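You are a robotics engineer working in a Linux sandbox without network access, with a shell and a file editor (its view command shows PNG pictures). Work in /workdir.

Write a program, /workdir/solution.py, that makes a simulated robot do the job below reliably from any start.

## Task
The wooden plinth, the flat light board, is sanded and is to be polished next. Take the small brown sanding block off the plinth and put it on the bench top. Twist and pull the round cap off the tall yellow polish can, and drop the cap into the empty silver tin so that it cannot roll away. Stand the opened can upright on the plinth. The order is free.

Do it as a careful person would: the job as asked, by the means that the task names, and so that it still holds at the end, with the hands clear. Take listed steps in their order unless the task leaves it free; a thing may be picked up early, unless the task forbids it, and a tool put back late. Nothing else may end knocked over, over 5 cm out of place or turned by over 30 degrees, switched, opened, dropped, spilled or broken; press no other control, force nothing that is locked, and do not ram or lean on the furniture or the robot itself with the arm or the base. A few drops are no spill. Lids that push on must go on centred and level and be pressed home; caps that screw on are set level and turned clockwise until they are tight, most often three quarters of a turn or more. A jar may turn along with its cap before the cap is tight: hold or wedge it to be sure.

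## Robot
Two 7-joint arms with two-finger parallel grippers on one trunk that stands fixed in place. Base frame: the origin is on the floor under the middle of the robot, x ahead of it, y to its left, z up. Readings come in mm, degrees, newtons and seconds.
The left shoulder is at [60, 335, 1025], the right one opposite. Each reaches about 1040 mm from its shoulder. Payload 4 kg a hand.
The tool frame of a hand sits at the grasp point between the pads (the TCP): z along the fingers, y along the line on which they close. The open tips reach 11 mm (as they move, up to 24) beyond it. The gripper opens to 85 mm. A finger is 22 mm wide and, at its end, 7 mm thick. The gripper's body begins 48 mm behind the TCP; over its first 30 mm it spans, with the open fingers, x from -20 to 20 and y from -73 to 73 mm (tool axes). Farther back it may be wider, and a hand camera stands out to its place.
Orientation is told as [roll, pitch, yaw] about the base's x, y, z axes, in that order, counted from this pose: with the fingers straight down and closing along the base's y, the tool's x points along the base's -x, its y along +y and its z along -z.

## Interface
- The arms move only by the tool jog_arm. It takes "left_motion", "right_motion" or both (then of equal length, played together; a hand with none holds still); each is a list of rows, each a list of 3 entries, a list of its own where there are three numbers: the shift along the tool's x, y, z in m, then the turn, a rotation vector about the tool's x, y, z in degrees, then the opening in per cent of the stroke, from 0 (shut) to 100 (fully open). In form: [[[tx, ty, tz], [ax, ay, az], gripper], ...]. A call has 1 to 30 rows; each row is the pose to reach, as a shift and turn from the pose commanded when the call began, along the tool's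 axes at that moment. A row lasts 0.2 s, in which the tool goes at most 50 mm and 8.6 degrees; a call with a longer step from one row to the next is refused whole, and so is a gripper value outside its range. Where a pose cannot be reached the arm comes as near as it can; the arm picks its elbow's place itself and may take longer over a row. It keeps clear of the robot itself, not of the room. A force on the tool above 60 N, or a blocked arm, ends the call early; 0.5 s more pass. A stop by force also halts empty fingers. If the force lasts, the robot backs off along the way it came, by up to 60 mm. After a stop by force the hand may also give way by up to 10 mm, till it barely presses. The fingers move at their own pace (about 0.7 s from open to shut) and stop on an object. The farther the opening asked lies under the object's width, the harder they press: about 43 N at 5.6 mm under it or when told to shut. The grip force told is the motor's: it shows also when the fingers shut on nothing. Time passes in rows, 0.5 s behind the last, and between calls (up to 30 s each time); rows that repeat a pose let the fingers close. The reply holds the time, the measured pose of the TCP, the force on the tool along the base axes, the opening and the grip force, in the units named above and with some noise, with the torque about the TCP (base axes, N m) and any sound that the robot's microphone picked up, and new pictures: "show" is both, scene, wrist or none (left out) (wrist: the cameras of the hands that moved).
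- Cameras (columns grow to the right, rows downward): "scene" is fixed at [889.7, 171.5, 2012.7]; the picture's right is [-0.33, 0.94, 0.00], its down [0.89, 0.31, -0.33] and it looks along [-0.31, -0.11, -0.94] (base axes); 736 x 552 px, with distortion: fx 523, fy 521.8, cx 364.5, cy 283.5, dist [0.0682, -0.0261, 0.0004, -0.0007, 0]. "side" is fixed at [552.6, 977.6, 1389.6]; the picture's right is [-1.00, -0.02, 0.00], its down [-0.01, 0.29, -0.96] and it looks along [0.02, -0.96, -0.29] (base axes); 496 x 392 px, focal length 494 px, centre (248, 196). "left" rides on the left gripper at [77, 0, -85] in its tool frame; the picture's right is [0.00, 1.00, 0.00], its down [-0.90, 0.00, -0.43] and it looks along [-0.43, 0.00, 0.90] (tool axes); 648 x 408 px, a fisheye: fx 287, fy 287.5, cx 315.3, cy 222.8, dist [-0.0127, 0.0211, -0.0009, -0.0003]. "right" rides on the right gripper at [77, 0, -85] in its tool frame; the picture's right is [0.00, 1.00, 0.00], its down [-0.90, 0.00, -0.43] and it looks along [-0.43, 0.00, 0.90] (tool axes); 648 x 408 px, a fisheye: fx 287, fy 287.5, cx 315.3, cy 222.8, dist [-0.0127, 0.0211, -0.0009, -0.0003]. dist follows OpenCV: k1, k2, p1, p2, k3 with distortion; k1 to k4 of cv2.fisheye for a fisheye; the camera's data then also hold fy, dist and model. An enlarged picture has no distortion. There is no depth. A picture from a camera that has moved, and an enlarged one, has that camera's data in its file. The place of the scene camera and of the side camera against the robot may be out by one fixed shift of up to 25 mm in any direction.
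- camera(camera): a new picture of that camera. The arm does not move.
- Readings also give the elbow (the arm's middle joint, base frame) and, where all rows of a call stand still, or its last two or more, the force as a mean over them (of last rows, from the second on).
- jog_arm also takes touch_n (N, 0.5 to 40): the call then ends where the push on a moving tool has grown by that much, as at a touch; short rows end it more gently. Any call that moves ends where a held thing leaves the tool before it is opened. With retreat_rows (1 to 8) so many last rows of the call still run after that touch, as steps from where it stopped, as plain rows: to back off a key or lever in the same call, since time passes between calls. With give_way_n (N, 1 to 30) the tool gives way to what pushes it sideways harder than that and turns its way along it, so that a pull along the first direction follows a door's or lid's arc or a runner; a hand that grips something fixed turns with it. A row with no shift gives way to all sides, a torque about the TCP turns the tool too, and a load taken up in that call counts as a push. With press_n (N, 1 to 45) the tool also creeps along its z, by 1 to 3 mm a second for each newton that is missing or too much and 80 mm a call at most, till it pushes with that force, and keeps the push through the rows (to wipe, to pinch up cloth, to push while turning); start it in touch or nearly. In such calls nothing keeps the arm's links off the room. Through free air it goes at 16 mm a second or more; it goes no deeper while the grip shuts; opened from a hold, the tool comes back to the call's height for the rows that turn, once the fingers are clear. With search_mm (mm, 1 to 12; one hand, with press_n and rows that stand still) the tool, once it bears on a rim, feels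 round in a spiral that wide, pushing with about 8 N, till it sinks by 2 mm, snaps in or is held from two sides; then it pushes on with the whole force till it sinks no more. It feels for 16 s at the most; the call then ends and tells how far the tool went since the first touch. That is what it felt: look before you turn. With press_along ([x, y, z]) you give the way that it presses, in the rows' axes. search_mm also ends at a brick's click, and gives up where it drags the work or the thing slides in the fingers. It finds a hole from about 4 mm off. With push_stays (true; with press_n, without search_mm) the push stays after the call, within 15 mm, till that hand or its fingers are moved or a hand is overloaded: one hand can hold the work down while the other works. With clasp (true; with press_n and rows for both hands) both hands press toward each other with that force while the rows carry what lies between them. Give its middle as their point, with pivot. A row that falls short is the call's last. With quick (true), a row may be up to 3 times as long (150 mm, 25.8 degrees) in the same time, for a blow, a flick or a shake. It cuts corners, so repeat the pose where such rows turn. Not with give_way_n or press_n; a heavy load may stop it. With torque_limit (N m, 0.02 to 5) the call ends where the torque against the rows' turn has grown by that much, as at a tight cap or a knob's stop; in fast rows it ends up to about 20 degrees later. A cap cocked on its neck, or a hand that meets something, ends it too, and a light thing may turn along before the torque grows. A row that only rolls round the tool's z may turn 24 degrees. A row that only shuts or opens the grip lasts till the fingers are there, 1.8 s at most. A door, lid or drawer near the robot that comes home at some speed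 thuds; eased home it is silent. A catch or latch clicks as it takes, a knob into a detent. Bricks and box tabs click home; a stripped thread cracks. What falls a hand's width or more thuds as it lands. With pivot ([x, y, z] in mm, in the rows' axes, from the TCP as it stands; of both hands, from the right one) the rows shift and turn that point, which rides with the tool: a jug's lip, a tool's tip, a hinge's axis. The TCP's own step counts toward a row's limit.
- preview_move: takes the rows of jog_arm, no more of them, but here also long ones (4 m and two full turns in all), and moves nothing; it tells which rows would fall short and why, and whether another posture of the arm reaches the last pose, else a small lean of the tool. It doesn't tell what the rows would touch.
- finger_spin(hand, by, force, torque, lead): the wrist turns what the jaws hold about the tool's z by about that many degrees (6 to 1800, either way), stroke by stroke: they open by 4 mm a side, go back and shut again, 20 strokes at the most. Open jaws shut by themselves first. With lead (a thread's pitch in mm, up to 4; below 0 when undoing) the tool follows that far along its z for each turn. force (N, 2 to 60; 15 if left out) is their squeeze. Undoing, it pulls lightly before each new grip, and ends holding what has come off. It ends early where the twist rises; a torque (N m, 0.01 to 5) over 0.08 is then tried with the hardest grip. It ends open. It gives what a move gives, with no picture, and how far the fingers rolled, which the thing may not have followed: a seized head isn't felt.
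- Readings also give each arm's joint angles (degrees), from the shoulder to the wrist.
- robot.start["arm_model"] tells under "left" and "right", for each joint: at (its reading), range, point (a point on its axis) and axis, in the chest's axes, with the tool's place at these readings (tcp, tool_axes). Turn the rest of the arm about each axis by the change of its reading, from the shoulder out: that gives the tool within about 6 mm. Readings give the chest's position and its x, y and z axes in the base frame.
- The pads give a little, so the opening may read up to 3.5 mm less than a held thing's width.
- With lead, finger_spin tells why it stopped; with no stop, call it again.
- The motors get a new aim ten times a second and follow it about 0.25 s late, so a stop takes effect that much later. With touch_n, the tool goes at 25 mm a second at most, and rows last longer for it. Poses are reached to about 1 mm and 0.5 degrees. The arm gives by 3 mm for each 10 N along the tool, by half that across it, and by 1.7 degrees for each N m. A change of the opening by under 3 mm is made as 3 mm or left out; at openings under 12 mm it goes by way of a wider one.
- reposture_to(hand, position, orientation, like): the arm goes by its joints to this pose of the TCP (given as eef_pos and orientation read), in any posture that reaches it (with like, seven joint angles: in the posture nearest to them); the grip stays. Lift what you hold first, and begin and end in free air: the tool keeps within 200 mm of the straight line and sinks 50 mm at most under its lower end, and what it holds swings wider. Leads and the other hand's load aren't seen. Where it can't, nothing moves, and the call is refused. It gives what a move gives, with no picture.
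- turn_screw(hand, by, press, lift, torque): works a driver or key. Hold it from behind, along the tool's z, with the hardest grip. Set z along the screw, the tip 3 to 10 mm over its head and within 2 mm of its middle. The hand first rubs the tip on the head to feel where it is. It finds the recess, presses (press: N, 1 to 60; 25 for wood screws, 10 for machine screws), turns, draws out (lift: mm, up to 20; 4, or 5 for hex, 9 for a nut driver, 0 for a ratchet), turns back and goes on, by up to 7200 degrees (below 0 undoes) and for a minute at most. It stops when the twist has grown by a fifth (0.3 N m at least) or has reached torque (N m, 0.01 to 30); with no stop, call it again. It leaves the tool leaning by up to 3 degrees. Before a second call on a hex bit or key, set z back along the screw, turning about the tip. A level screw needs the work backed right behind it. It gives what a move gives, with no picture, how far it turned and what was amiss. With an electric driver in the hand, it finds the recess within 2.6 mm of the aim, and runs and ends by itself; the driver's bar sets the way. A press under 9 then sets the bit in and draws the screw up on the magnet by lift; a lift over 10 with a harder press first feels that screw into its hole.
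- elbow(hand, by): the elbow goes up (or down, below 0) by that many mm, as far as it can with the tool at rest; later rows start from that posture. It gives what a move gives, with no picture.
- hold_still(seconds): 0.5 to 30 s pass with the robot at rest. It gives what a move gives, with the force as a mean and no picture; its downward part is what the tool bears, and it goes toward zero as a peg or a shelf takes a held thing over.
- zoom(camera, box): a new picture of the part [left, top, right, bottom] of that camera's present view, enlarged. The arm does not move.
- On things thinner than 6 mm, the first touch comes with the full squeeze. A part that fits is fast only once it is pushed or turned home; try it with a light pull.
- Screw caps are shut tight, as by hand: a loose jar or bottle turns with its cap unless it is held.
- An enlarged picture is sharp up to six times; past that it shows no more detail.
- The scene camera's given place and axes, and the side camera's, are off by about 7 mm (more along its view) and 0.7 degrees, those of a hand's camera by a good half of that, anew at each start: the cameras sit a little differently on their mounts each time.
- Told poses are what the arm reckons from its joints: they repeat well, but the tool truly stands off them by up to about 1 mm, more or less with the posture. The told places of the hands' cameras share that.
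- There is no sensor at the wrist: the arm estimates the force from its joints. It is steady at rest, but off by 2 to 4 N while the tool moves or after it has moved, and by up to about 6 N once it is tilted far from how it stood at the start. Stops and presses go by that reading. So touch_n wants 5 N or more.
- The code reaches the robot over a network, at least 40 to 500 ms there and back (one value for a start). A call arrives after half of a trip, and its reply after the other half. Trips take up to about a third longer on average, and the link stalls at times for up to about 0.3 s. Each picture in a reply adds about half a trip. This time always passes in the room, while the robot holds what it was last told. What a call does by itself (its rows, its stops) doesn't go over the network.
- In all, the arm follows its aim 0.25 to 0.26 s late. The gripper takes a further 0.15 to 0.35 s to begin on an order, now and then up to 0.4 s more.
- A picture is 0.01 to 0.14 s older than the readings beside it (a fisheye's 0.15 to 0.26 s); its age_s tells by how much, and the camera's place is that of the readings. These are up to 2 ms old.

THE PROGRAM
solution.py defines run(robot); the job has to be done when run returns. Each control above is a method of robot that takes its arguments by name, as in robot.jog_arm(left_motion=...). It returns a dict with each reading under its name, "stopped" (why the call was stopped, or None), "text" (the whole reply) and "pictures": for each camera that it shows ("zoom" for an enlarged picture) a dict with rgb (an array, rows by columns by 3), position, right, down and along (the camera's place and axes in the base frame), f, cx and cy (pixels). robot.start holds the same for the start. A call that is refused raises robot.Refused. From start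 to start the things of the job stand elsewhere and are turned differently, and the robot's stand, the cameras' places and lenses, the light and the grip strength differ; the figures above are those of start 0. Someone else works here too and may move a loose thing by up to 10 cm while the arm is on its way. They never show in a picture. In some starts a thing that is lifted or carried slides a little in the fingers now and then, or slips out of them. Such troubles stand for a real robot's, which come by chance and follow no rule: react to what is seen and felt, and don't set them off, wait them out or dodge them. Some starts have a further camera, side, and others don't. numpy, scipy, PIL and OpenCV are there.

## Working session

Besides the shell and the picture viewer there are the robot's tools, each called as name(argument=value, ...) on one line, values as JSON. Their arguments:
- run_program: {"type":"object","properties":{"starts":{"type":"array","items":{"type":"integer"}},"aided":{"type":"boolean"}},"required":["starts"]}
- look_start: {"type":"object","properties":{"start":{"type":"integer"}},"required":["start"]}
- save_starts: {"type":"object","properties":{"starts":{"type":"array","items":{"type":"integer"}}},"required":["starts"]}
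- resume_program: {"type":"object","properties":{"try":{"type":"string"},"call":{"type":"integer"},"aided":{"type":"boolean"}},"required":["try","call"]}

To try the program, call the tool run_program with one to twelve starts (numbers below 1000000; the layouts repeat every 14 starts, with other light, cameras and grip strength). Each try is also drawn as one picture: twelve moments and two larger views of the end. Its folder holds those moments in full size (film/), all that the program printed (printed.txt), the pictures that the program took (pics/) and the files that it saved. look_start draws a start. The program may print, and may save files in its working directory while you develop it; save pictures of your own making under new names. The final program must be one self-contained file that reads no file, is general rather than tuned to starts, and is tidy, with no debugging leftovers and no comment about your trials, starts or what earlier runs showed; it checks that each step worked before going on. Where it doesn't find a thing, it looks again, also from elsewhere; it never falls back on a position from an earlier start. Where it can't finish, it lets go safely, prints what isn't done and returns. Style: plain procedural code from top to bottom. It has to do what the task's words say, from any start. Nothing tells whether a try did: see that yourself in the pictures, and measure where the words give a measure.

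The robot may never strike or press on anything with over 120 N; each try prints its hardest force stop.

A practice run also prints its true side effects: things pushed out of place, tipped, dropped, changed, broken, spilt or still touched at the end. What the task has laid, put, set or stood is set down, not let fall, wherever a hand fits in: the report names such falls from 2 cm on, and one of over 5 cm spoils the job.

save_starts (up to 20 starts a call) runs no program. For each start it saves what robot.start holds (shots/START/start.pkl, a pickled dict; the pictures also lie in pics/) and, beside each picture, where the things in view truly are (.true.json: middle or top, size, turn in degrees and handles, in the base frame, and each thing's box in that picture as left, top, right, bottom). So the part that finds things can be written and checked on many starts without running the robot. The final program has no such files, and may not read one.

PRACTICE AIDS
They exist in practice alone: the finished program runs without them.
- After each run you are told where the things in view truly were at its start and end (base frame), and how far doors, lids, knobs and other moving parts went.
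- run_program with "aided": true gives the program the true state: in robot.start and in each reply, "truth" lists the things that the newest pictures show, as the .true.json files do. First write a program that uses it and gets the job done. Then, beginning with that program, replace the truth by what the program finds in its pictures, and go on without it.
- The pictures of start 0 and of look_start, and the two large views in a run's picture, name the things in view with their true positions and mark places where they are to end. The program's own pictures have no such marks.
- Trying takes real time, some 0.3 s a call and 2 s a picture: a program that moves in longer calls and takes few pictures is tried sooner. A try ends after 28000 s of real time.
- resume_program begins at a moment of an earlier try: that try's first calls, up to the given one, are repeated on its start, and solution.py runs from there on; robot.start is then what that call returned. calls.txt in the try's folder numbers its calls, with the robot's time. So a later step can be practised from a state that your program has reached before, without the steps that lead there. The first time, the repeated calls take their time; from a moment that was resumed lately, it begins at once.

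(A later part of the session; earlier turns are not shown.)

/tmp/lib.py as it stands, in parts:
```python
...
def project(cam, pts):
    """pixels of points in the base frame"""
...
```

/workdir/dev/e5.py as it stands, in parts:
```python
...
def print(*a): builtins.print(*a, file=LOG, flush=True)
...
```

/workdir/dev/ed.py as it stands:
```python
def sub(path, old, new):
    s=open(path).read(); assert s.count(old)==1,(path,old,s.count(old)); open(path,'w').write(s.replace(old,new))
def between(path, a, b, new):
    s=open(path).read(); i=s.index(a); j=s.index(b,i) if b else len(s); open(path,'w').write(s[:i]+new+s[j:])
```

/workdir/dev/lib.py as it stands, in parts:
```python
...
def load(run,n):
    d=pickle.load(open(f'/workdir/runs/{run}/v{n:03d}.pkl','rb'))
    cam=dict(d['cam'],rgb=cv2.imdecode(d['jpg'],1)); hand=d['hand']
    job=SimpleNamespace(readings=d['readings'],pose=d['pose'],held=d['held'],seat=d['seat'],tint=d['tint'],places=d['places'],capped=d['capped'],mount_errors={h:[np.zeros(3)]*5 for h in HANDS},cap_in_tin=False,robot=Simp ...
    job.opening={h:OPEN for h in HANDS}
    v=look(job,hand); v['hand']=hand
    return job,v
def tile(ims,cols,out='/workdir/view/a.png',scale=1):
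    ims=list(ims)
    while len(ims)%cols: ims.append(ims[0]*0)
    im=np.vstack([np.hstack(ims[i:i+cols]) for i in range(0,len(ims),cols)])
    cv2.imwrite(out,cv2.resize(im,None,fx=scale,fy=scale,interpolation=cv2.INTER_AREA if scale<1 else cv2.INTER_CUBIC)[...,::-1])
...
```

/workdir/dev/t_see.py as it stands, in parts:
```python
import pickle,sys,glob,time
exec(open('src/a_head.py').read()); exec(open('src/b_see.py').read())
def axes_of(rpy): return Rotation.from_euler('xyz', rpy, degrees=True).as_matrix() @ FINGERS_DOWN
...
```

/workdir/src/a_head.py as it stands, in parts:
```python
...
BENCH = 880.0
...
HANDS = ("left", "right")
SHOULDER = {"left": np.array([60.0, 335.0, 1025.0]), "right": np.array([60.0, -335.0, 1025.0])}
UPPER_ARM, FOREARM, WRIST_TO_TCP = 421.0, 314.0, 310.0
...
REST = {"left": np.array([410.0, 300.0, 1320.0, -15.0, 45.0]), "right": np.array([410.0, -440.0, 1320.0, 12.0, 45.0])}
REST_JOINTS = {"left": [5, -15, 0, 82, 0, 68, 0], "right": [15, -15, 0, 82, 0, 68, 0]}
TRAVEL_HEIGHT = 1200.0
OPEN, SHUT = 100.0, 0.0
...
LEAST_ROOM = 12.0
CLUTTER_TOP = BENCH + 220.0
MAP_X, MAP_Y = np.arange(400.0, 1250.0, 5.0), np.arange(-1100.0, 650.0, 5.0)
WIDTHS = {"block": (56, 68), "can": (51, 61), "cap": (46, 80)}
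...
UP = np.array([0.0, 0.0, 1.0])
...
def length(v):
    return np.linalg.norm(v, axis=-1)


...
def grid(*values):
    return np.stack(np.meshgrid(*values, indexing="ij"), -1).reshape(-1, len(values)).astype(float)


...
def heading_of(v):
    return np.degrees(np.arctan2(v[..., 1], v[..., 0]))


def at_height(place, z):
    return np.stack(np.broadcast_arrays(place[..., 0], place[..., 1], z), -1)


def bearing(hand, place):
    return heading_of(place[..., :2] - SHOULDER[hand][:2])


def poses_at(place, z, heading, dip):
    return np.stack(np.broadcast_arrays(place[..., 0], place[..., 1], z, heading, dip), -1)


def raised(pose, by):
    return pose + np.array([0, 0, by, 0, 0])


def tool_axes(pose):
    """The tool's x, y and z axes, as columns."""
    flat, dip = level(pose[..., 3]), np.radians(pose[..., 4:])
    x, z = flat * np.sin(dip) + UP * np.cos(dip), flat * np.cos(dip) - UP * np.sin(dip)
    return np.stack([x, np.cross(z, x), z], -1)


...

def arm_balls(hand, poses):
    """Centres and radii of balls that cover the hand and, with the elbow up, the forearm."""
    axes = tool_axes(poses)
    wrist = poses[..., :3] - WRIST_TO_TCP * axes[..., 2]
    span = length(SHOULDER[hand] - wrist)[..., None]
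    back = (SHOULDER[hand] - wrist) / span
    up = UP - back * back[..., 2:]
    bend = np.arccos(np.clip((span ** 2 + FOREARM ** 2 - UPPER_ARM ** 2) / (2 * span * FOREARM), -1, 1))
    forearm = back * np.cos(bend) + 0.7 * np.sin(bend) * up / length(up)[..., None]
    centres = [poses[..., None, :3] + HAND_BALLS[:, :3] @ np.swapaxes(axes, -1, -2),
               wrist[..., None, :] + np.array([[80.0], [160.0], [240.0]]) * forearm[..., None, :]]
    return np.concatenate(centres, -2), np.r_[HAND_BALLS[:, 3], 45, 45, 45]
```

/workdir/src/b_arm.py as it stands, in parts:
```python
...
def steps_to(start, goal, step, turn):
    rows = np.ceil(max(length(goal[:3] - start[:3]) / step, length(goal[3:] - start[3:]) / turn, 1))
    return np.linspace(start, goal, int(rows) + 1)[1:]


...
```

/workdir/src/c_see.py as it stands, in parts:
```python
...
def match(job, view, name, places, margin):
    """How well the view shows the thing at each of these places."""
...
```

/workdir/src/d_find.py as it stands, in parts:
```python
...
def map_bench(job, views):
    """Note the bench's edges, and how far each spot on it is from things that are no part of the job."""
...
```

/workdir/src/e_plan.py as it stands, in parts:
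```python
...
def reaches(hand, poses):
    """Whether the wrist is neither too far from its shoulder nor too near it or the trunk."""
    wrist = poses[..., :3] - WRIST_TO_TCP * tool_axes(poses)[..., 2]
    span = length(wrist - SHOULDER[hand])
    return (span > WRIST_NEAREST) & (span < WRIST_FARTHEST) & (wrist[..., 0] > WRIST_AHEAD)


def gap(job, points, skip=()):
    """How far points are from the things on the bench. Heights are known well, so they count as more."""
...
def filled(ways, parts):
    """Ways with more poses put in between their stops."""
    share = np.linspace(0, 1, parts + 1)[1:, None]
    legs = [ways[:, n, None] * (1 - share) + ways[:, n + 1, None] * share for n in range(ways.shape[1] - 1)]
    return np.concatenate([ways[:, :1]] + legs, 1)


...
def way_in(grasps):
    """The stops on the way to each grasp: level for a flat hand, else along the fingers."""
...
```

```bash
cd /workdir && cat > dev/kin.py <<'E'
import pickle,glob,re,sys,numpy as np
from scipy.spatial.transform import Rotation as Ro
for f in sorted(glob.glob('/workdir/src/a*.py')): exec(open(f).read())
np.set_printoptions(precision=0,suppress=True,linewidth=200)
S=pickle.load(open(sorted(glob.glob('/workdir/shots/*/start.pkl'))[0],'rb'))
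M=S['arm_model']
def fk(hand,q):
    m=M[hand]; R=np.eye(3); t=np.array([0,0,1025.]); A=[];P=[]
    for j,a in zip(m['joints'],q):
        ax,p=np.array(j['axis'],float),np.array(j['point'],float)
        A.append(R@ax);P.append(R@p+t)
        r=Ro.from_rotvec(ax*np.radians(a-j['at'])).as_matrix(); t=t+R@(p-r@p); R=R@r
    tcp=R@np.array(m['tcp'])+t; axes=R@np.array(m['tool_axes']).T
    A,P=np.array(A),np.array(P)
    return tcp,axes,np.vstack([np.cross(A,tcp-P).T/1000,A.T]),P
def follow(hand,q,a,b,n=60,damp=1e-3,pull=0):
    q=np.array(q,float)
    for pose in np.linspace(a,b,n)[1:]:
        for _ in range(3):
            tcp,axes,J,P=fk(hand,q)
            e=np.r_[(pose[:3]-tcp)/1000,Ro.from_matrix(tool_axes(pose)@axes.T).as_rotvec()]
            Ji=J.T@np.linalg.inv(J@J.T+damp**2*np.eye(6))
            q+=np.degrees(Ji@e)-pull*(np.eye(7)-Ji@J)@q
    return q
if __name__=='__main__':
    print(M['left'])
    prev={}
    for l in open(f'/workdir/runs/{sys.argv[1]}/log.txt'):
        if 'survey [' in l: prev={}
        m=re.match(r' *jog (\w) \[(.*?)\].* q \[(.*?)\]',l)
        if not m or 'stopped' in l: 
            if m: prev={}
            continue
        h='left' if m[1]=='l' else 'right'; pose=np.array(m[2].split(),float); q=np.array(m[3].split(),float)
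        if h in prev and length(pose-prev[h][0])>100: print(h[0],pose,prev[h][1],'->',q,'pinv',follow(h,prev[h][1],prev[h][0],pose)-q)
        prev[h]=pose,q
E
python3 dev/kin.py 010_start32 | head -24; python3 dev/kin.py 010_start35 | tail -n +2 | head -30
```

```text
{'at': [1.59, 6.59, 41.64, 70.12, -4.45, 104.94, -141.34], 'range': [[-175.0, 175.0], [-126.0, 126.0], [-175.0, 175.0], [2.0, 145.0], [-175.0, 175.0], [-117.0, 117.0], [-175.0, 175.0]], 'point': [[60.0, 330.0, -128.4], [60.1, 335.4, 0.0], [84.5, 341.1, 209.0], [112.7, 335.5, 417.5], [274.0, 456.6, 470.6], [354.0, 520.4, 497.8], [353.9, 520.4, 330.4]], 'axis': [[0.0, 0.0, -1.0], [0.0277, 0.9996, 0.0], [0.1148, -0.0032, 0.9934], [-0.639, 0.7654, 0.0763], [0.7543, 0.6041, 0.2571], [-0.6254, 0.7803, 0.0012], [-0.0014, 0.0004, -1.0]], 'slides': [False, False, False, False, False, False, False], 'tcp': [353.7, 520.4, 188.3], 'tool_axes': [[-1.0, -0.0009, 0.0014], [-0.0009, 1.0, 0.0004], [-0.0014, 0.0004, -1.0]]}Traceback (most recent call last):
  File "/workdir/dev/kin.py", line 35, in <module>
    if h in prev and length(pose-prev[h][0])>100: print(h[0],pose,prev[h][1],'->',q,'pinv',follow(h,prev[h][1],prev[h][0],pose)-q)
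                                                                                           ~~~~~~^^^^^^^^^^^^^^^^^^^^^^^^^^^^^^
  File "/workdir/dev/kin.py", line 20, in follow
    tcp,axes,J,P=fk(hand,q)
                 ~~^^^^^^^^
  File "/workdir/dev/kin.py", line 9, in fk
    for j,a in zip(m['joints'],q):
                   ~^^^^^^^^^^
KeyError: 'joints'
Traceback (most recent call last):
  File "/workdir/dev/kin.py", line 35, in <module>
    if h in prev and length(pose-prev[h][0])>100: print(h[0],pose,prev[h][1],'->',q,'pinv',follow(h,prev[h][1],prev[h][0],pose)-q)
                                                                                           ~~~~~~^^^^^^^^^^^^^^^^^^^^^^^^^^^^^^
  File "/workdir/dev/kin.py", line 20, in follow
    tcp,axes,J,P=fk(hand,q)
                 ~~^^^^^^^^
  File "/workdir/dev/kin.py", line 9, in fk
    for j,a in zip(m['joints'],q):
                   ~^^^^^^^^^^
KeyError: 'joints'
```

```bash
cd /workdir && python3 - <<'E'
import sys; sys.path.insert(0,'dev')
from ed import *
sub('dev/kin.py',"""    for j,a in zip(m['joints'],q):
        ax,p=np.array(j['axis'],float),np.array(j['point'],float)""","""    for ax,p,at,a in zip(np.array(m['axis']),np.array(m['point']),m['at'],q):""")
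sub('dev/kin.py',"a-j['at']","a-at")
sub('dev/kin.py',"    print(M['left'])\n","")
E
python3 dev/kin.py 010_start32 | head -24; python3 dev/kin.py 010_start35 | head -30
```

```text
l [ 702.  215. 1030.    1.   55.] [ 14.  21.  -1.  62.  10.  63. -17.] -> [ 15.  26.   2.  86.  14.  34. -23.] pinv [-0.  0. -1. -0. -0.  1. -1.]
l [666. 220. 943.  13.  55.] [ 14.  40.   2.  78.  14.  28. -23.] -> [ 33.  31.  21.  98.  18.  23. -45.] pinv [-0. -0. -1.  0.  0. -0. -1.]
l [560. 225. 943.  26.  55.] [ 33.  31.  21.  98.  18.  23. -45.] -> [ 58.  26.  40. 113.  24.  25. -68.] pinv [-1. -1. -0. -0. -0.  0. -1.]
l [ 496.  195. 1005.   26.   55.] [ 58.  31.  42. 116.  23.  18. -72.] -> [ 77.  15.  49. 114.  29.  40. -78.] pinv [-1.  0. -1. -0.  0. -0.  1.]
l [ 483.  189. 1200.   26.   55.] [ 77.  15.  49. 114.  29.  40. -78.] -> [ 81.   3.  45.  86.  30.  76. -66.] pinv [ 2.  1.  2.  0. -1. -1.  0.]
l [ 410.  300. 1320.  -15.   45.] [ 81.   3.  45.  86.  30.  76. -66.] -> [ 89. -37.  26.  89.  47.  87. -34.] pinv [-1.  1.  0. -0. -1. -0.  0.]
l [ 442.  240. 1200.   -6.   40.] [ 89. -37.  26.  89.  47.  87. -34.] -> [ 85. -30.  30. 115.  57.  64. -63.] pinv [-0.  0. -1.  0.  0. -1.  0.]
l [ 410.  300. 1320.  -15.   45.] [ 85. -30.  30. 115.  57.  64. -63.] -> [ 90. -37.  26.  89.  47.  88. -35.] pinv [-0.  0.  0. -0.  0. -0.  1.]
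l [627.  92. 950. -17.  15.] [ -91.  -11. -107.  117.   14.  -16.  -24.] -> [-121.  -52. -129.  130.    6.  -64.  -40.] pinv [ 0. -0. -0.  0. -1. -0. -0.]
l [667. -13. 965. -35.  15.] [-127.  -55. -131.  107.   10.  -47.  -44.] -> [-127.  -51. -134.  115.   23.  -64.  -42.] pinv [-0. -0.  0. -0.  1.  1. -1.]
l [590. -80. 965. -53.  15.] [-127.  -51. -134.  115.   23.  -64.  -42.] -> [-128.  -50. -136.  117.   37.  -75.  -40.] pinv [ 1.  0.  0. -0. -0.  0. -0.]
l [516.  21. 951. -53.  15.] [-128.  -52. -137.  117.   36.  -77.  -39.] -> [-136.  -50. -131.  136.   45.  -97.  -28.] pinv [-0. -0. -1.  0.  1. -0.  0.]
l [ 501.   41. 1200.  -53.   15.] [-136.  -50. -131.  136.   45.  -97.  -28.] -> [-110.   -2. -115.  120.   79.  -48.  -61.] pinv [-2. -1. -1.  1.  0. -1.  0.]
l [ 410.  300. 1320.  -15.   45.] [-110.   -2. -115.  120.   79.  -48.  -61.] -> [-168.   21. -166.   88.  172.  -70. -162.] pinv [-1.  0.  0. -0. -1.  0.  1.]
l [516.  19. 950. -53.  15.] [121. -44.  68. 123. -66. -16. 104.] -> [145. -89.  93. 139. -15. -51.  99.] pinv [-0. -0.  0. -0. -0. -0. -0.]
l [ 501.   39. 1200.  -53.   15.] [145. -85.  97. 139. -11. -49.  92.] -> [118. -38.  71. 123. -56. -10.  91.] pinv [ 0. -1. -0.  0.  2. -0. -2.]
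l [ 410.  300. 1320.  -15.   45.] [118. -38.  71. 123. -56. -10.  91.] -> [ 10. -22.  10.  88.  -8.  69.  15.] pinv [-2.  0. -1.  1. -1.  0.  1.]
l [516.  20. 950. -53.  15.] [121. -43.  69. 123. -67. -15. 104.] -> [144. -89.  93. 139. -16. -51. 100.] pinv [ 0. -0.  0. -0.  1. -0. -1.]
l [ 501.   39. 1200.  -53.   15.] [145. -88.  94. 139. -15. -51.  98.] -> [121. -43.  69. 123. -66. -15. 103.] pinv [-0.  1. -0.  0.  2.  0. -2.]
l [ 410.  300. 1320.  -15.   45.] [121. -43.  69. 123. -66. -15. 103.] -> [  7. -22.   8.  89. -10.  69.  17.] pinv [-1.  1. -0. -1.  0.  0. -0.]
l [516.  19. 950. -53.  15.] [121. -44.  68. 123. -68. -17. 105.] -> [144. -89.  93. 139. -16. -51. 100.] pinv [ 1. -0. -0. -0.  0. -0. -1.]
l [ 501.   39. 1200.  -53.   15.] [145. -89.  93. 139. -16. -52.  99.] -> [122. -44.  68. 123. -68. -17. 105.] pinv [-0.  0.  0.  0.  1.  0. -1.]
l [ 410.  300. 1320.  -15.   45.] [122. -44.  68. 123. -68. -17. 105.] -> [  6. -22.   7.  88.  -9.  70.  16.] pinv [  81.  -14.   19.    1. -126. -156.  131.]
l [516.  19. 950. -53.  15.] [121. -44.  68. 123. -67. -16. 104.] -> [145. -89.  93. 139. -15. -52.  98.] pinv [-0. -0. -0. -0. -1.  1.  1.]
l [ 758.  204. 1036.    1.   60.] [ 15.  36.   4.  34.   4.  80. -12.] -> [ 15.  36.   4.  65.   6.  50. -16.] pinv [ 0.  0.  0. -0. -1. -0.  1.]
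l [ 726.   78. 1010.  -24.   60.] [17. 52. -7. 60.  5. 38.  1.] -> [15. 38. -9. 68.  4. 45.  2.] pinv [ 0. -1.  1.  0.  0. -1. -1.]
l [ 714.   83. 1200.  -24.   60.] [15. 38. -9. 68.  4. 45.  2.] -> [17. 37. -8. 34.  4. 80.  3.] pinv [-0. -1. -0.  2. -0. -2. -1.]
l [ 410.  300. 1320.  -15.   45.] [17. 37. -8. 34.  4. 80.  3.] -> [ -1. -20.   5.  87. -14.  71.  21.] pinv [ 1. -1.  0.  1.  1. -1. -1.]
l [ 666.   74. 1200.  -11.   40.] [ -1. -20.   5.  87. -14.  71.  21.] -> [ 15.  18. -21.  78.  34.  42. -37.] pinv [-1. -0. -2.  1.  2. -1. -3.]
l [ 410.  300. 1320.  -15.   45.] [ 15.  18. -21.  78.  34.  42. -37.] -> [ -4. -20.   4.  87. -15.  72.  22.] pinv [ 4. -1.  1.  1.  2. -2. -2.]
l [561. -45. 950. -37.  15.] [ 53.   4.  18. 118.   8. -16.  -9.] -> [ 48.  42.  16. 130.   4. -66. -12.] pinv [ 1.  0.  1.  0. -0. -1.  0.]
r [ 554. -283. 1137.    6.   55.] [ -3.  26. -44.  74.  39.  57. -38.] -> [-47.   4. -55.  97.   6.  45.  -4.] pinv [ 1.  0.  1.  1. -1.  0.  1.]
r [ 410. -440. 1320.   12.   45.] [-47.   5. -56.  97.   6.  45.  -4.] -> [-57. -12.  -5.  83. -41.  86.  58.] pinv [-2. -0. -1.  0. -0.  1.  0.]
l [560. -48. 950. -37.  14.] [ 47.  48.  16. 106.   4. -48. -14.] -> [ 48.  42.  15. 130.   3. -66. -11.] pinv [ 1.  0.  1.  0. -0. -1. -1.]
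l [ 540.  -33. 1200.  -37.   14.] [ 48.  42.  15. 130.   3. -66. -11.] -> [ 52.   4.  16. 117.   5. -16.  -6.] pinv [ 1.  1.  2.  1. -2. -2.  2.]
l [ 410.  300. 1320.  -15.   45.] [ 52.   4.  16. 117.   5. -16.  -6.] -> [  6. -21.   8.  87. -10.  70.  18.] pinv [-20.   0.  -9.   1. -11.   2.   9.]
l [559. -46. 950. -37.  15.] [ 55.   4.  20. 118.  10. -17. -10.] -> [ 50.  42.  18. 130.   5. -67. -13.] pinv [ 0.  0.  0.  0. -1.  0. -0.]
l [719. 127. 977.  35.  15.] [  48.   61.   36.   73. -112.  -41.   58.] -> [  61.   57.   35.   83. -114.  -49.   52.] pinv [ 0. -0.  1.  0. -0. -0.  1.]
l [ 698.  112. 1200.   35.   15.] [  61.   57.   35.   83. -114.  -49.   52.] -> [  61.   38.   32.   70. -120.  -63.   82.] pinv [ 0.  1.  0. -0. -0. -0.  1.]
l [ 410.  300. 1320.  -15.   45.] [  61.   38.   32.   70. -120.  -63.   82.] -> [  78.  -34.   26.   90. -141.  -80.  153.] pinv [-1.  1.  1. -1. -1. -1.  0.]
```

```bash
cd /workdir && grep -n -E "survey \[|\. v.*block|plan_pick" runs/010_start40/log.txt | cut -c1-120 | head -40; cat > dev/t_room.py <<'E'
import sys; sys.path.insert(0,'/workdir/dev')
from lib import *
run='010_start40'
job,v1=load(run,1); job,v2=load(run,2)
job.places={'plinth':np.array([875.2,210.6,0]),'can':np.array([666,-17.,0]),'tin':np.array([923.,-276,0]),'block':np.array([793.,238,0])}
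map_bench(job,[v1,v2]); print(job.bench)
place=job.places['block']
for dip in range(30,91,5):
    ways=way_in(poses_at(place,928.,np.array([0.]),np.array([float(dip)])))
    f=filled(ways,3); c,r=arm_balls('left',f)
    g=gap(job,c,('block',))-r
    i=np.unravel_index(g.argmin(),g.shape)
    print(dip,reaches('left',f).all(),g.min().round(),i,c[i])
im=(np.clip(job.clutter,0,255)).astype(np.uint8); im=cv2.resize(im,None,fx=3,fy=3,interpolation=0)[::-1,::-1]
cv2.imwrite('/workdir/view/b.png',im); tile([v1['rgb'],v2['rgb']],2)
ys,xs=np.nonzero((job.clutter<=0).T); s=MAP_Y[ys]>0; print(MAP_X[xs[s]].min(),MAP_X[xs[s]].max(),MAP_Y[ys[s]].min(),MAP_Y[ys[s]].max())
E
python3 dev/t_room.py
```

```text
3:> survey [] t 16.0
14:    . v3l block [872.5 213.7   0. ] q 0.79 err [2.5 1.7 0. ]
15:  > plan_pick ['left', 'block'] t 23.6
18:    > plan_pick ['left', 'block'] t 23.6
27:    . v4l block [873.  212.8   0. ] q 0.84 err [3.  0.8 0. ]
28:    . v5r block [931.  239.6  45.7] q 0.16 err [61.  27.6 45.7]
29:    . v4l block [873.  212.8   0. ] q 0.84 err [3.  0.8 0. ]
37:    . v6l block [870.5 212.3   0. ] q 0.82 err [0.5 0.3 0. ]
38:    . v7r block [905.9 247.6 -44.2] q 0.19 err [ 35.9  35.6 -44.2]
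39:    . v6l block [870.5 211.7  -0.7] q 0.82 err [ 0.5 -0.3 -0.7]
47:    . v8l block [819.  229.7  -0.7] q 0.68 err [26.  -8.3  0.3]
48:    . v9r block [803.  172.8  54. ] q 0.17 err [ 10.  -65.2  55. ]
49:    . v8l block [818.5 230.2   0. ] q 0.69 err [25.5 -7.8  1. ]
52:    > plan_pick ['left', 'block'] t 38.5
53:      !! plan_pick Trouble('there is no room to take the block')
59:> survey [] t 44.2
78:    . v12l block [801.6 202.7  44.3] q 0.20 err [  8.6 -35.3  45.3]
79:    . v13r block [760.  286.2  48.7] q 0.13 err [-33.   48.2  49.7]
88:    . v14l block [888.4 343.2  14.3] q 0.59 err [ 95.4 105.2  15.3]
89:    . v15r block [761.5 288.2  47.3] q 0.15 err [-31.5  50.2  48.3]
98:    . v16l block [935.5 334.7  14.3] q 0.56 err [142.5  96.7  15.3]
99:    . v17r block [796.  198.7 -25.4] q 0.16 err [  3.  -39.3 -24.4]
108:    . v18l block [863.6 294.7  10.6] q 0.54 err [70.6 56.7 11.6]
109:    . v19r block [799.  204.2 -37.4] q 0.15 err [  6.  -33.8 -36.4]
118:    . v20l block [868.  254.7  11.3] q 0.57 err [75.  16.7 12.3]
119:    . v21r block [755.5 282.1  48.8] q 0.14 err [-37.5  44.1  49.8]
138:> survey [] t 101.7
149:    . v24l block [797.6 240.2  -1.4] q 0.84 err [ 4.6  2.2 -0.4]
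150:  > plan_pick ['left', 'block'] t 108.3
151:    !! plan_pick Trouble('there is no room to take the block')
152:  > plan_pick ['right', 'block'] t 108.3
153:    !! plan_pick Trouble('there is no room to take the block')
158:> survey [] t 114.1
177:    . v27l block [799.6 228.7   7.6] q 0.39 err [ 6.6 -9.3  8.6]
178:    . v28r block [839.1 159.2  50.3] q 0.13 err [ 46.1 -78.8  51.3]
187:    . v29l block [759.1 160.2  12.8] q 0.67 err [-33.9 -77.8  13.8]
188:    . v30r block [843.1 302.2 -39.7] q 0.11 err [ 50.1  64.2 -38.7]
197:    . v31l block [843.6 160.7  14.3] q 0.64 err [ 50.6 -77.3  15.3]
198:    . v32r block [773.6 159.2   1.6] q 0.16 err [-19.4 -78.8   2.6]
207:    . v33l block [918.7 154.8  15.8] q 0.56 err [125.7 -83.2  16.8]
[[  575. -1040.]
 [ 1200.   540.]]
30 True -4.0 (np.int64(0), np.int64(2), np.int64(2)) [ 638.6  293.  1082.8]
35 True -4.0 (np.int64(0), np.int64(3), np.int64(2)) [ 653.7  293.  1025.5]
40 True -4.0 (np.int64(0), np.int64(3), np.int64(2)) [ 662.8  293.  1037.3]
45 True -4.0 (np.int64(0), np.int64(3), np.int64(2)) [ 672.8  293.  1048.2]
50 True -4.0 (np.int64(0), np.int64(3), np.int64(2)) [ 683.7  293.  1058.2]
55 True -4.0 (np.int64(0), np.int64(3), np.int64(2)) [ 695.5  293.  1067.3]
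60 True -4.0 (np.int64(0), np.int64(5), np.int64(3)) [ 703.8  293.  1082.4]
65 False -1.0 (np.int64(0), np.int64(5), np.int64(3)) [ 717.6  293.  1089.6]
70 False 7.0 (np.int64(0), np.int64(3), np.int64(2)) [ 734.9  293.  1087.7]
75 False 17.0 (np.int64(0), np.int64(6), np.int64(3)) [ 749.   293.  1092.2]
80 False 21.0 (np.int64(0), np.int64(15), np.int64(4)) [793.5 193.  925. ]
85 False 21.0 (np.int64(0), np.int64(15), np.int64(4)) [793.3 193.  925. ]
90 False 21.0 (np.int64(0), np.int64(15), np.int64(4)) [793. 193. 925.]
570.0 770.0 310.0 545.0
```

View /workdir/view/a.png

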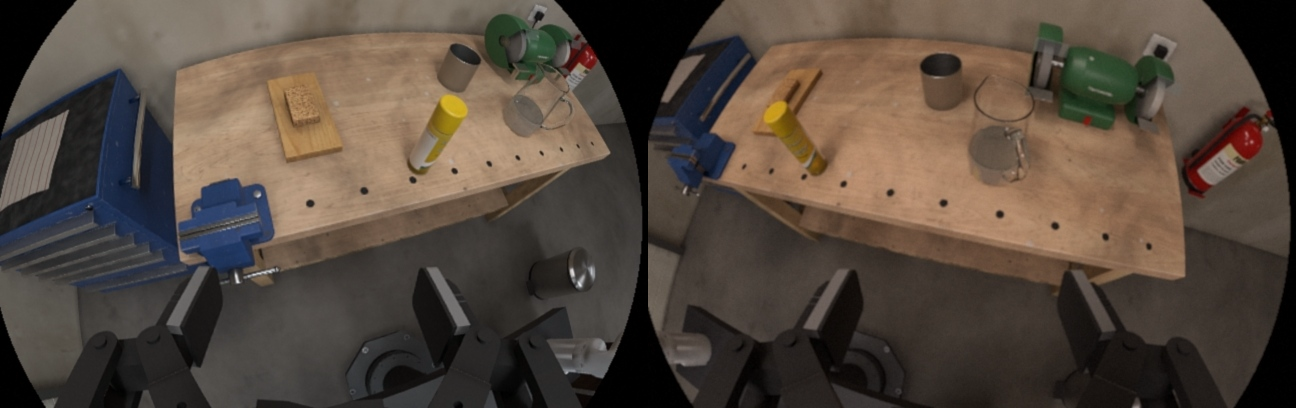

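```bash
cd /workdir && cat > dev/t_vice.py <<'E'
import sys; sys.path.insert(0,'/workdir/dev')
from lib import *
run='010_start40'
ims=[]
for n in (1,2):
  job,v=load(run,n)
  for z in (880,1000):
    xs=np.arange(850,450,-1.);ys=np.arange(600,200,-1.)
    P=at_height(grid(xs,ys),z).reshape(400,400,3)
    im=cv2.remap(v['rgb'],project(v,P),None,cv2.INTER_CUBIC)
    for k in range(0,400,50):
        im[k,::4]=255; im[::4,k]=255
        cv2.putText(im,str(850-k),(0,k+12),0,0.4,(255,255,0)); cv2.putText(im,str(600-k),(k+2,395),0,0.4,(255,255,0))
    ims.append(im)
tile(ims,4,scale=1)
E
python3 dev/t_vice.py; python3 - <<'E'
import cv2
im=cv2.imread('/workdir/start0/pics/000_side.png'); cv2.imwrite('/workdir/view/b.png',cv2.resize(im,None,fx=1.6,fy=1.6))
E
```

```text
(no output)
```

View /workdir/view/a.png

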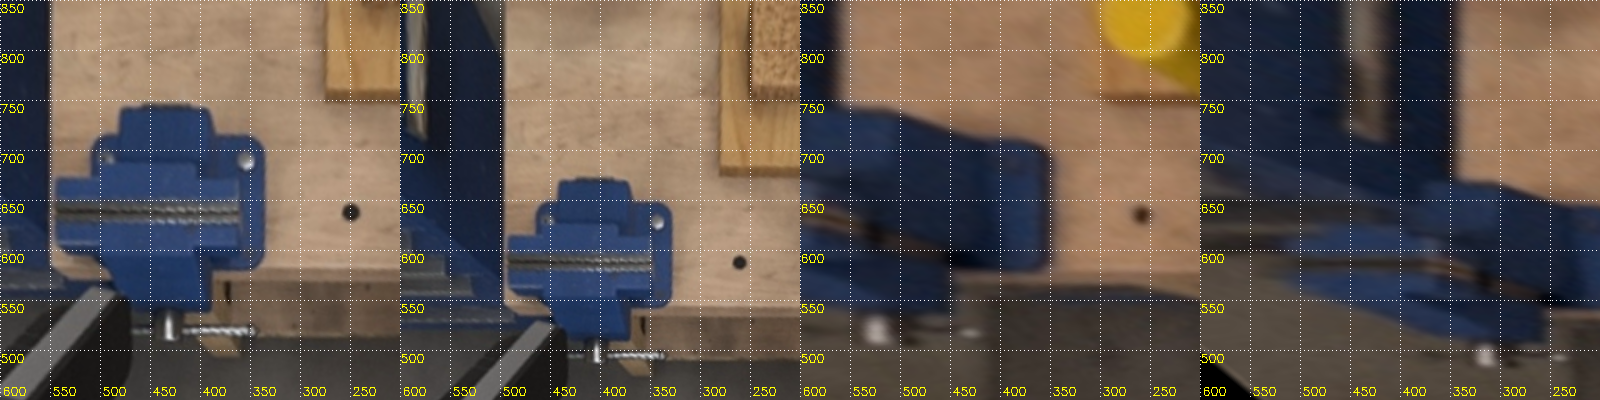

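```bash
cd /workdir && grep -E "in hand|^> stand|^!!|^ *!! " runs/010_start43/log.txt | cut -c1-120 | head -60; for s in 28 30 34 35 37 38 39 41; do echo $s; grep -E "in hand" runs/010_start$s/log.txt | sed 's/.*in hand//' | tr '\n' ' ' | cut -c1-420; echo; done
```

```text
> stand_can [] t 216.5
  . v66 in hand [66.  -4.1] q 0.79 (70, 0)
  . v67 in hand [70.1  0.8] q 0.79 (70, 0)
  . v69 in hand [66.4 -5.4] q 0.78 (71, 0)
  . v71 in hand [66.8 -4.4] q 0.80 (71, 0)
  . v73 in hand [67.4 -4.7] q 0.80 (71, 0)
  . v75 in hand [66.9 -4.7] q 0.80 (71, 0)
  . v77 in hand [70.6  1. ] q 0.75 (71, 0)
  . v79 in hand [70.5  1.1] q 0.79 (71, 0)
  . v81 in hand [66.1 -5.1] q 0.78 (71, 0)
  . v83 in hand [70.5  0.6] q 0.80 (72, 0)
  . v85 in hand [73.4  3.4] q 0.78 (72, 0)
  !! stand_can Trouble('the can has slid in the fingers')
> stand_can [] t 287.3
  . v99 in hand [69.4 -2.9] q 0.76 (70, 0)
  . v100 in hand [71.4 -2.8] q 0.77 (71, 0)
  . v102 in hand [70.4 -2.6] q 0.75 (71, 0)
  . v104 in hand [74.6  2.6] q 0.75 (71, 0)
  . v106 in hand [74.6  2.6] q 0.75 (70, 0)
  . v108 in hand [75.6  3.6] q 0.75 (70, 0)
  !! stand_can Trouble('the can has slid in the fingers')
> stand_can [] t 338.9
  . v122 in hand [72.  -1.1] q 0.78 (70, 0)
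  . v123 in hand [71.2 -1.8] q 0.81 (70, 0)
  . v125 in hand [74.5 -0.9] q 0.81 (71, 0)
  . v127 in hand [72.6 -2.7] q 0.77 (71, 0)
  . v129 in hand [73.4 -1.6] q 0.78 (71, 0)
  . v131 in hand [72.8 -2.6] q 0.80 (71, 0)
  . v133 in hand [71.9 -2. ] q 0.83 (70, 0)
  . v135 in hand [72.  -2.1] q 0.83 (71, 0)
  . v137 in hand [71.5 -2.2] q 0.86 (70, 0)
  . v139 in hand [72.3 -2.1] q 0.91 (71, 0)
28
 [70.   0.4] q 0.93 (70, 0)  [70.5  1.1] q 0.97 (70, 0)  [69.6  1.1] q 0.95 (70, 0)  [71.3  0.3] q 0.92 (71, 0)  [70.7  1.1] q 0.94 (70, 0)  [71.   0.1] q 0.91 (70, 0)  [71.5  0.7] q 0.92 (70, 0)  [69.9  0.6] q 0.90 (71, 0)  [71.9  0.8] q 0.92 (71, 0)  [69.4  0.6] q 0.89 (70, 0)  [72.6  0.6] q 0.91 (71, 0)  [70.9 -0.3] q 0.89 (70, 0)  [69.5 -0.4] q 0.87 (71, 0)  [71.6  0.2] q 0.89 (71, 0)  [70.8  0.5] q 0.89 (71, 0) 

30
 [71.6 -0.5] q 1.00 (70, 0)  [71.3 -1.2] q 1.00 (70, 0)  [71.5  0.1] q 1.04 (70, 0)  [71.3  0.6] q 0.98 (71, 0)  [71.9  0.9] q 0.98 (71, 0)  [71.9 -0.1] q 1.03 (71, 0)  [72.   0.6] q 1.07 (71, 0)  [72.4  0.9] q 1.08 (71, 0)  [72.1 -0.7] q 1.13 (71, 0)  [73.4  1.4] q 1.15 (72, 0)  [72.7  1.4] q 1.13 (71, 0)  [72.1  0.9] q 1.04 (72, 0) 

34
 [70.9  1.5] q 0.97 (70, 0)  [71.5  1.4] q 0.99 (71, 0)  [74.1  2.4] q 0.97 (71, 0)  [72.9  2.1] q 1.02 (71, 0)  [73.9  2.4] q 1.00 (71, 0)  [74.3  2.6] q 1.00 (71, 0)  [73.   2.8] q 1.00 (70, 0)  [73.1  2.8] q 1.04 (71, 0)  [73.4  2.4] q 1.08 (70, 0)  [73.4  2.3] q 1.05 (70, 0)  [73.   2.7] q 1.06 (70, 0)  [73.6  2.4] q 1.03 (70, 0)  [72.8  2.6] q 1.05 (70, 0)  [73.9  2.6] q 1.04 (70, 0) 

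35
 [71.7  0.2] q 0.84 (70, 0)  [72.   0.2] q 0.84 (70, 0)  [73.1 -0.1] q 0.80 (71, 0)  [72.5  0.2] q 0.78 (71, 0)  [72.8  0.5] q 0.81 (70, 0)  [73.2  1.1] q 0.83 (70, 0)  [73.6  2.1] q 0.84 (70, 0)  [73.2  3.1] q 0.82 (71, 0)  [72.  -1.2] q 0.84 (71, 0)  [73.  -1.2] q 0.85 (71, 0)  [72.5 -1.4] q 0.85 (71, 0)  [72.9 -1.1] q 0.83 (71, 0)  [76.3  4.8] q 0.82 (71, 0)  [73.9  2.9] q 0.81 (71, 0)  [73.6  3.2] q 0.81 (71, 0) 

37
 [70.6 -0.4] q 0.89 (70, 0)  [70.8 -0.6] q 0.90 (70, 0)  [70.  -1.1] q 0.89 (70, 0)  [71.6 -1.4] q 0.87 (71, 0)  [71.1 -0.9] q 0.88 (70, 0)  [70.2 -1.3] q 0.86 (70, 0)  [71.1 -0.9] q 0.93 (71, 0)  [71.6 -0.9] q 0.95 (70, 0)  [71.3 -1.4] q 0.90 (71, 0)  [71.  -0.9] q 0.99 (70, 0)  [72.4 -1.4] q 0.94 (71, 0)  [79.2 -2.2] q 0.86 (79, 1)  [78.1 -2.2] q 0.86 (79, 1) 

38
 [70.8  1.5] q 1.01 (70, 0)  [73.5  0.2] q 1.00 (71, 0)  [72.   1.5] q 1.01 (71, 0)  [71.6  1.4] q 0.99 (71, 0)  [71.5  1.6] q 1.00 (70, 0)  [73.   1.6] q 1.01 (71, 0)  [72.   1.4] q 1.04 (71, 0)  [71.4  1.5] q 1.09 (71, 0)  [71.6  1.4] q 1.10 (71, 0)  [71.9 -0.3] q 1.14 (70, 0)  [71.6  1.1] q 1.11 (70, 0)  [72.1  1.3] q 1.08 (71, 0) 

39
 [70.6 -1.1] q 0.74 (70, 0)  [72.9  3.1] q 0.78 (70, 0)  [73.1  4.1] q 0.78 (71, 0)  [72.1 -0.7] q 0.86 (71, 0)  [72.9 -0.1] q 0.90 (71, 0)  [71.  -0.9] q 0.86 (71, 0)  [72.2 -0.6] q 0.92 (70, 0)  [72.1 -0.5] q 0.90 (71, 0)  [71.9 -0.6] q 0.88 (70, 0)  [73.1  3.3] q 0.88 (71, 0)  [72.8  2.4] q 0.87 (71, 0)  [71.9 -1.5] q 0.88 (71, 0)  [72.2 -0.9] q 0.85 (71, 0)  [72.4  0.4] q 0.84 (71, 0)  [73.1  3.3] q 0.83 (71, 0) 

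41
 [72.3  0.8] q 0.78 (70, 0)  [72.4  0.6] q 0.79 (70, 0)  [72.9  1.4] q 0.84 (70, 0)  [73.   1.1] q 0.82 (71, 0)  [72.8  1.1] q 0.89 (70, 0)  [72.2  0.6] q 0.83 (71, 0)  [72.9  1.5] q 0.85 (70, 0)  [73.4  1.2] q 0.86 (71, 0)  [73.9  2. ] q 0.85 (71, 0)  [73.7  1.7] q 0.84 (71, 0)  [74.   1.8] q 0.84 (72, 0)  [73.7  1.4] q 0.83 (72, 0) 
```

```bash
cd /workdir && python3 - <<'E'
import sys; sys.path.insert(0,'dev')
from ed import *
# --- posture
sub('src/a_head.py','''REST_JOINTS = {"left": [5, -15, 0, 82, 0, 68, 0], "right": [15, -15, 0, 82, 0, 68, 0]}
''','')
sub('src/a_head.py','''CLUTTER_TOP = BENCH + 220.0
''','''VICE_TOP, CLUTTER_TOP = BENCH + 135.0, BENCH + 220.0
''')
between('src/a_head.py','def arm_balls','    centres = [poses','''def wrist_of(poses):
    return poses[..., :3] - WRIST_TO_TCP * tool_axes(poses)[..., 2]


def corner(side, other_side, opposite):
    """The angle between two sides of a triangle, in radians."""
    return np.arccos(np.clip((side ** 2 + other_side ** 2 - opposite ** 2) / (2 * side * other_side), -1, 1))


def elbow_up(hand, pose):
    """The joint angles that reach a pose with the elbow straight up and the wrist rolled least."""
    wrist = wrist_of(pose) - SHOULDER[hand]
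    upper = np.degrees(np.arccos(wrist[2] / length(wrist)) - corner(UPPER_ARM, length(wrist), FOREARM))
    bend = 180 - np.degrees(corner(UPPER_ARM, FOREARM, length(wrist)))
    forearm = Rotation.from_euler("ZY", [heading_of(wrist), upper + bend], degrees=True).as_matrix()
    roll, tilt, spin = Rotation.from_matrix(forearm.T @ tool_axes(pose) * [-1, -1, 1]).as_euler("ZYZ", degrees=True)
    if abs(roll) > 90:
        roll, tilt, spin = roll - 180 * np.sign(roll), -tilt, spin - 180 * np.sign(spin)
    return np.array([-heading_of(wrist), upper, 0, bend, roll, tilt, spin])


def arm_balls(hand, poses):
    """Centres and radii of balls that cover the hand and, with the elbow up, the forearm."""
    axes, wrist = tool_axes(poses), wrist_of(poses)
    span = length(SHOULDER[hand] - wrist)[..., None]
    back = (SHOULDER[hand] - wrist) / span
    up = UP - back * back[..., 2:]
    bend = corner(span, FOREARM, UPPER_ARM)
    forearm = back * np.cos(bend) + 0.7 * np.sin(bend) * up / length(up)[..., None]
''')
sub('src/e_plan.py','''    wrist = poses[..., :3] - WRIST_TO_TCP * tool_axes(poses)[..., 2]
''','''    wrist = wrist_of(poses)
''')
E
cat > dev/t_post.py <<'E'
import sys; sys.path.insert(0,'/workdir/dev')
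from kin import *
for f in sorted(glob.glob('/workdir/src/[b-f]*.py')): exec(open(f).read())
for h in HANDS:
    for pose in (REST[h],np.array([600,-100,950,-40,15.]),np.array([600,-200,1100,40,55.])):
        q=elbow_up(h,pose); tcp,axes,J,P=fk(h,q); print(h,q,tcp-pose[:3],np.degrees(Ro.from_matrix(axes@tool_axes(pose).T).magnitude()).round(1))
print(M['right']['range'],M['right']['axis'],M['right']['at'])
E
python3 dev/t_post.py
```

```text
left [ -9. -21.   0.  88. -18.  71.  23.] [ 0. -6.  0.] 0.0
left [ 38.  44.   0. 117.   2. -56.  -1.] [-1. -6. -0.] 0.0
left [ 58.  67.   0.   0.  38. 113. -82.] [-48.  70. -38.] 0.0
right [ 48. -13.   0.  84.  38.  84. -55.] [ -1. 216.  -0.] 24.0
right [-54.  53.   0.  89. -78.  81. 142.] [   1. -465.    0.] 80.0
right [ -3.  14.   0.  91.  27.  49. -50.] [  -0. -264.   -0.] 80.0
[[-175.0, 175.0], [-126.0, 126.0], [-175.0, 175.0], [2.0, 145.0], [-175.0, 175.0], [-117.0, 117.0], [-175.0, 175.0]] [[0.0, 0.0, 1.0], [-0.9981, 0.0609, 0.0], [0.0121, 0.1981, -0.9801], [-0.6227, 0.7684, 0.1476], [-0.7666, -0.5613, -0.312], [-0.5907, 0.8069, -0.0002], [0.0002, 0.0004, 1.0]] [86.51, -11.44, 48.06, 79.32, 8.95, 108.2, 143.84]
```

```bash
cd /workdir && python3 - <<'E'
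import sys; sys.path.insert(0,'dev')
from ed import *
sub('src/a_head.py','''    return np.array([-heading_of(wrist), upper, 0, bend, roll, tilt, spin])
''','''    mirror = 1 if hand == "left" else -1
    return np.array([-mirror * heading_of(wrist), upper, 0, bend, mirror * roll, tilt, mirror * spin])
''')
E
cat > dev/t_post.py <<'E'
import sys; sys.path.insert(0,'/workdir/dev')
from kin import *
for f in sorted(glob.glob('/workdir/src/[b-f]*.py')): exec(open(f).read())
LIM=np.array(M['left']['range'])
def sim(hand,stops):
    q=elbow_up(hand,stops[0]); low=9999; margin=999; fast=0
    for a,b in zip(stops,stops[1:]):
        pts=np.vstack([a,steps_to(a,b,12.,3.)])
        for p0,p1 in zip(pts,pts[1:]):
            q0=q; q=follow(hand,q,p0,p1,n=3); fast=max(fast,np.abs(q-q0).max())
            low=min(low,fk(hand,q)[3][3,2]); m=np.minimum(q-LIM[:,0],LIM[:,1]-q); m[3]=99
            if m.min()<margin: margin,j=m.min(),m.argmin()+1
    return low,margin,j,fast,q
if __name__=='__main__':
  rng=np.random.default_rng(0)
  for h in HANDS:
    q=elbow_up(h,REST[h]); print(h,q,fk(h,q)[0]-REST[h][:3])
  res=[]
  while len(res)<150:
    p=np.array([rng.uniform(540,880),rng.uniform(-330,130)]); sw=rng.choice([0,0,1,1,2])*rng.uniform(-25,25); high=rng.random()<.15
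    way=way_in(poses_at(p,BENCH+(150 if high else 70),np.array([bearing('left',p)+sw]),15.+10*high))
    g=np.array([rng.uniform(560,680),rng.uniform(-260,-60)]) if rng.random()<.5 else np.array([rng.uniform(770,880),rng.uniform(-50,232)])
    goal=poses_at(g,way[0,-1,2]+40,bearing('left',g)+rng.uniform(-25,25),way[0,-1,4])
    out=way_in(raised(goal,-20)[None])[0]
    stops=np.vstack([way[0],raised(way[0,-1],40),goal,out[[5,1,0]]])
    if not reaches('left',filled(stops[None],4)).all(): continue
    r=sim('left',stops); res.append((*r[:4],*p,sw,high,*g))
  res=np.array(res); print('low elbow');print(res[np.argsort(res[:,0])[:10]]); print('margin'); print(res[np.argsort(res[:,1])[:8]]); print('fast'); print(res[np.argsort(-res[:,3])[:8]])
E
time python3 dev/t_post.py
```

```text
left [ -9. -21.   0.  88. -18.  71.  23.] [ 0. -6.  0.]
right [-48. -13.   0.  84. -38.  84.  55.] [1. 6. 0.]
low elbow
[[1153.   13.    7.   10.  817. -289.   14.    0.  631. -189.]
 [1157.   54.    2.    8.  856. -238.    3.    0.  821.  184.]
 [1163.   55.    2.    5.  844. -259.   -0.    0.  661. -227.]
 [1165.  -67.    5.    8.  770. -323.   15.    0.  776.  105.]
 [1174.   57.    2.    9.  870. -180.  -15.    0.  646. -223.]
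 [1179.   57.    2.    4.  856. -220.   -0.    0.  612. -200.]
 [1180.  -42.    5.    9.  790.   -3.  -39.    0.  876.  -46.]
 [1181.   58.    2.    4.  860. -210.   -0.    0.  677.  -80.]
 [1184.   56.    1.   10.  787. -290.  -10.    0.  670. -107.]
 [1188.    2.    7.    7.  621. -289.  -45.    0.  578. -235.]]
margin
[[1259.  -99.    5.   10.  626.  127.  -39.    0.  872.  189.]
 [1165.  -67.    5.    8.  770. -323.   15.    0.  776.  105.]
 [1207.  -45.    5.    4.  832.   -2.  -39.    0.  589. -214.]
 [1180.  -42.    5.    9.  790.   -3.  -39.    0.  876.  -46.]
 [1311.  -32.    5.    4.  616.   18.  -38.    0.  820.  197.]
 [1256.  -27.    5.    7.  780.  -10.   33.    0.  829.  -30.]
 [1323.  -16.    1.   47.  712.   45.   -0.    1.  791.  -31.]
 [1321.   -9.    5.    7.  688.  122.   17.    1.  814.   91.]]
fast
[[1353.   18.    5.   99.  658.  -62.    0.    1.  615. -198.]
 [1326.   -4.    1.   61.  610. -124.    0.    1.  654. -119.]
 [1323.  -16.    1.   47.  712.   45.   -0.    1.  791.  -31.]
 [1258.   24.    7.   33.  741. -235.   11.    1.  579. -189.]
 [1380.   13.    7.   20.  721.   47.    3.    1.  789.  182.]
 [1240.   49.    7.   15.  730. -319.  -15.    1.  616. -188.]
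 [1325.   21.    7.   13.  774.   95.   -6.    1.  771.  -35.]
 [1368.   19.    7.   11.  602. -194.    7.    1.  612. -108.]]
real	0m20.605s
user	0m20.751s
sys	0m0.044s
```

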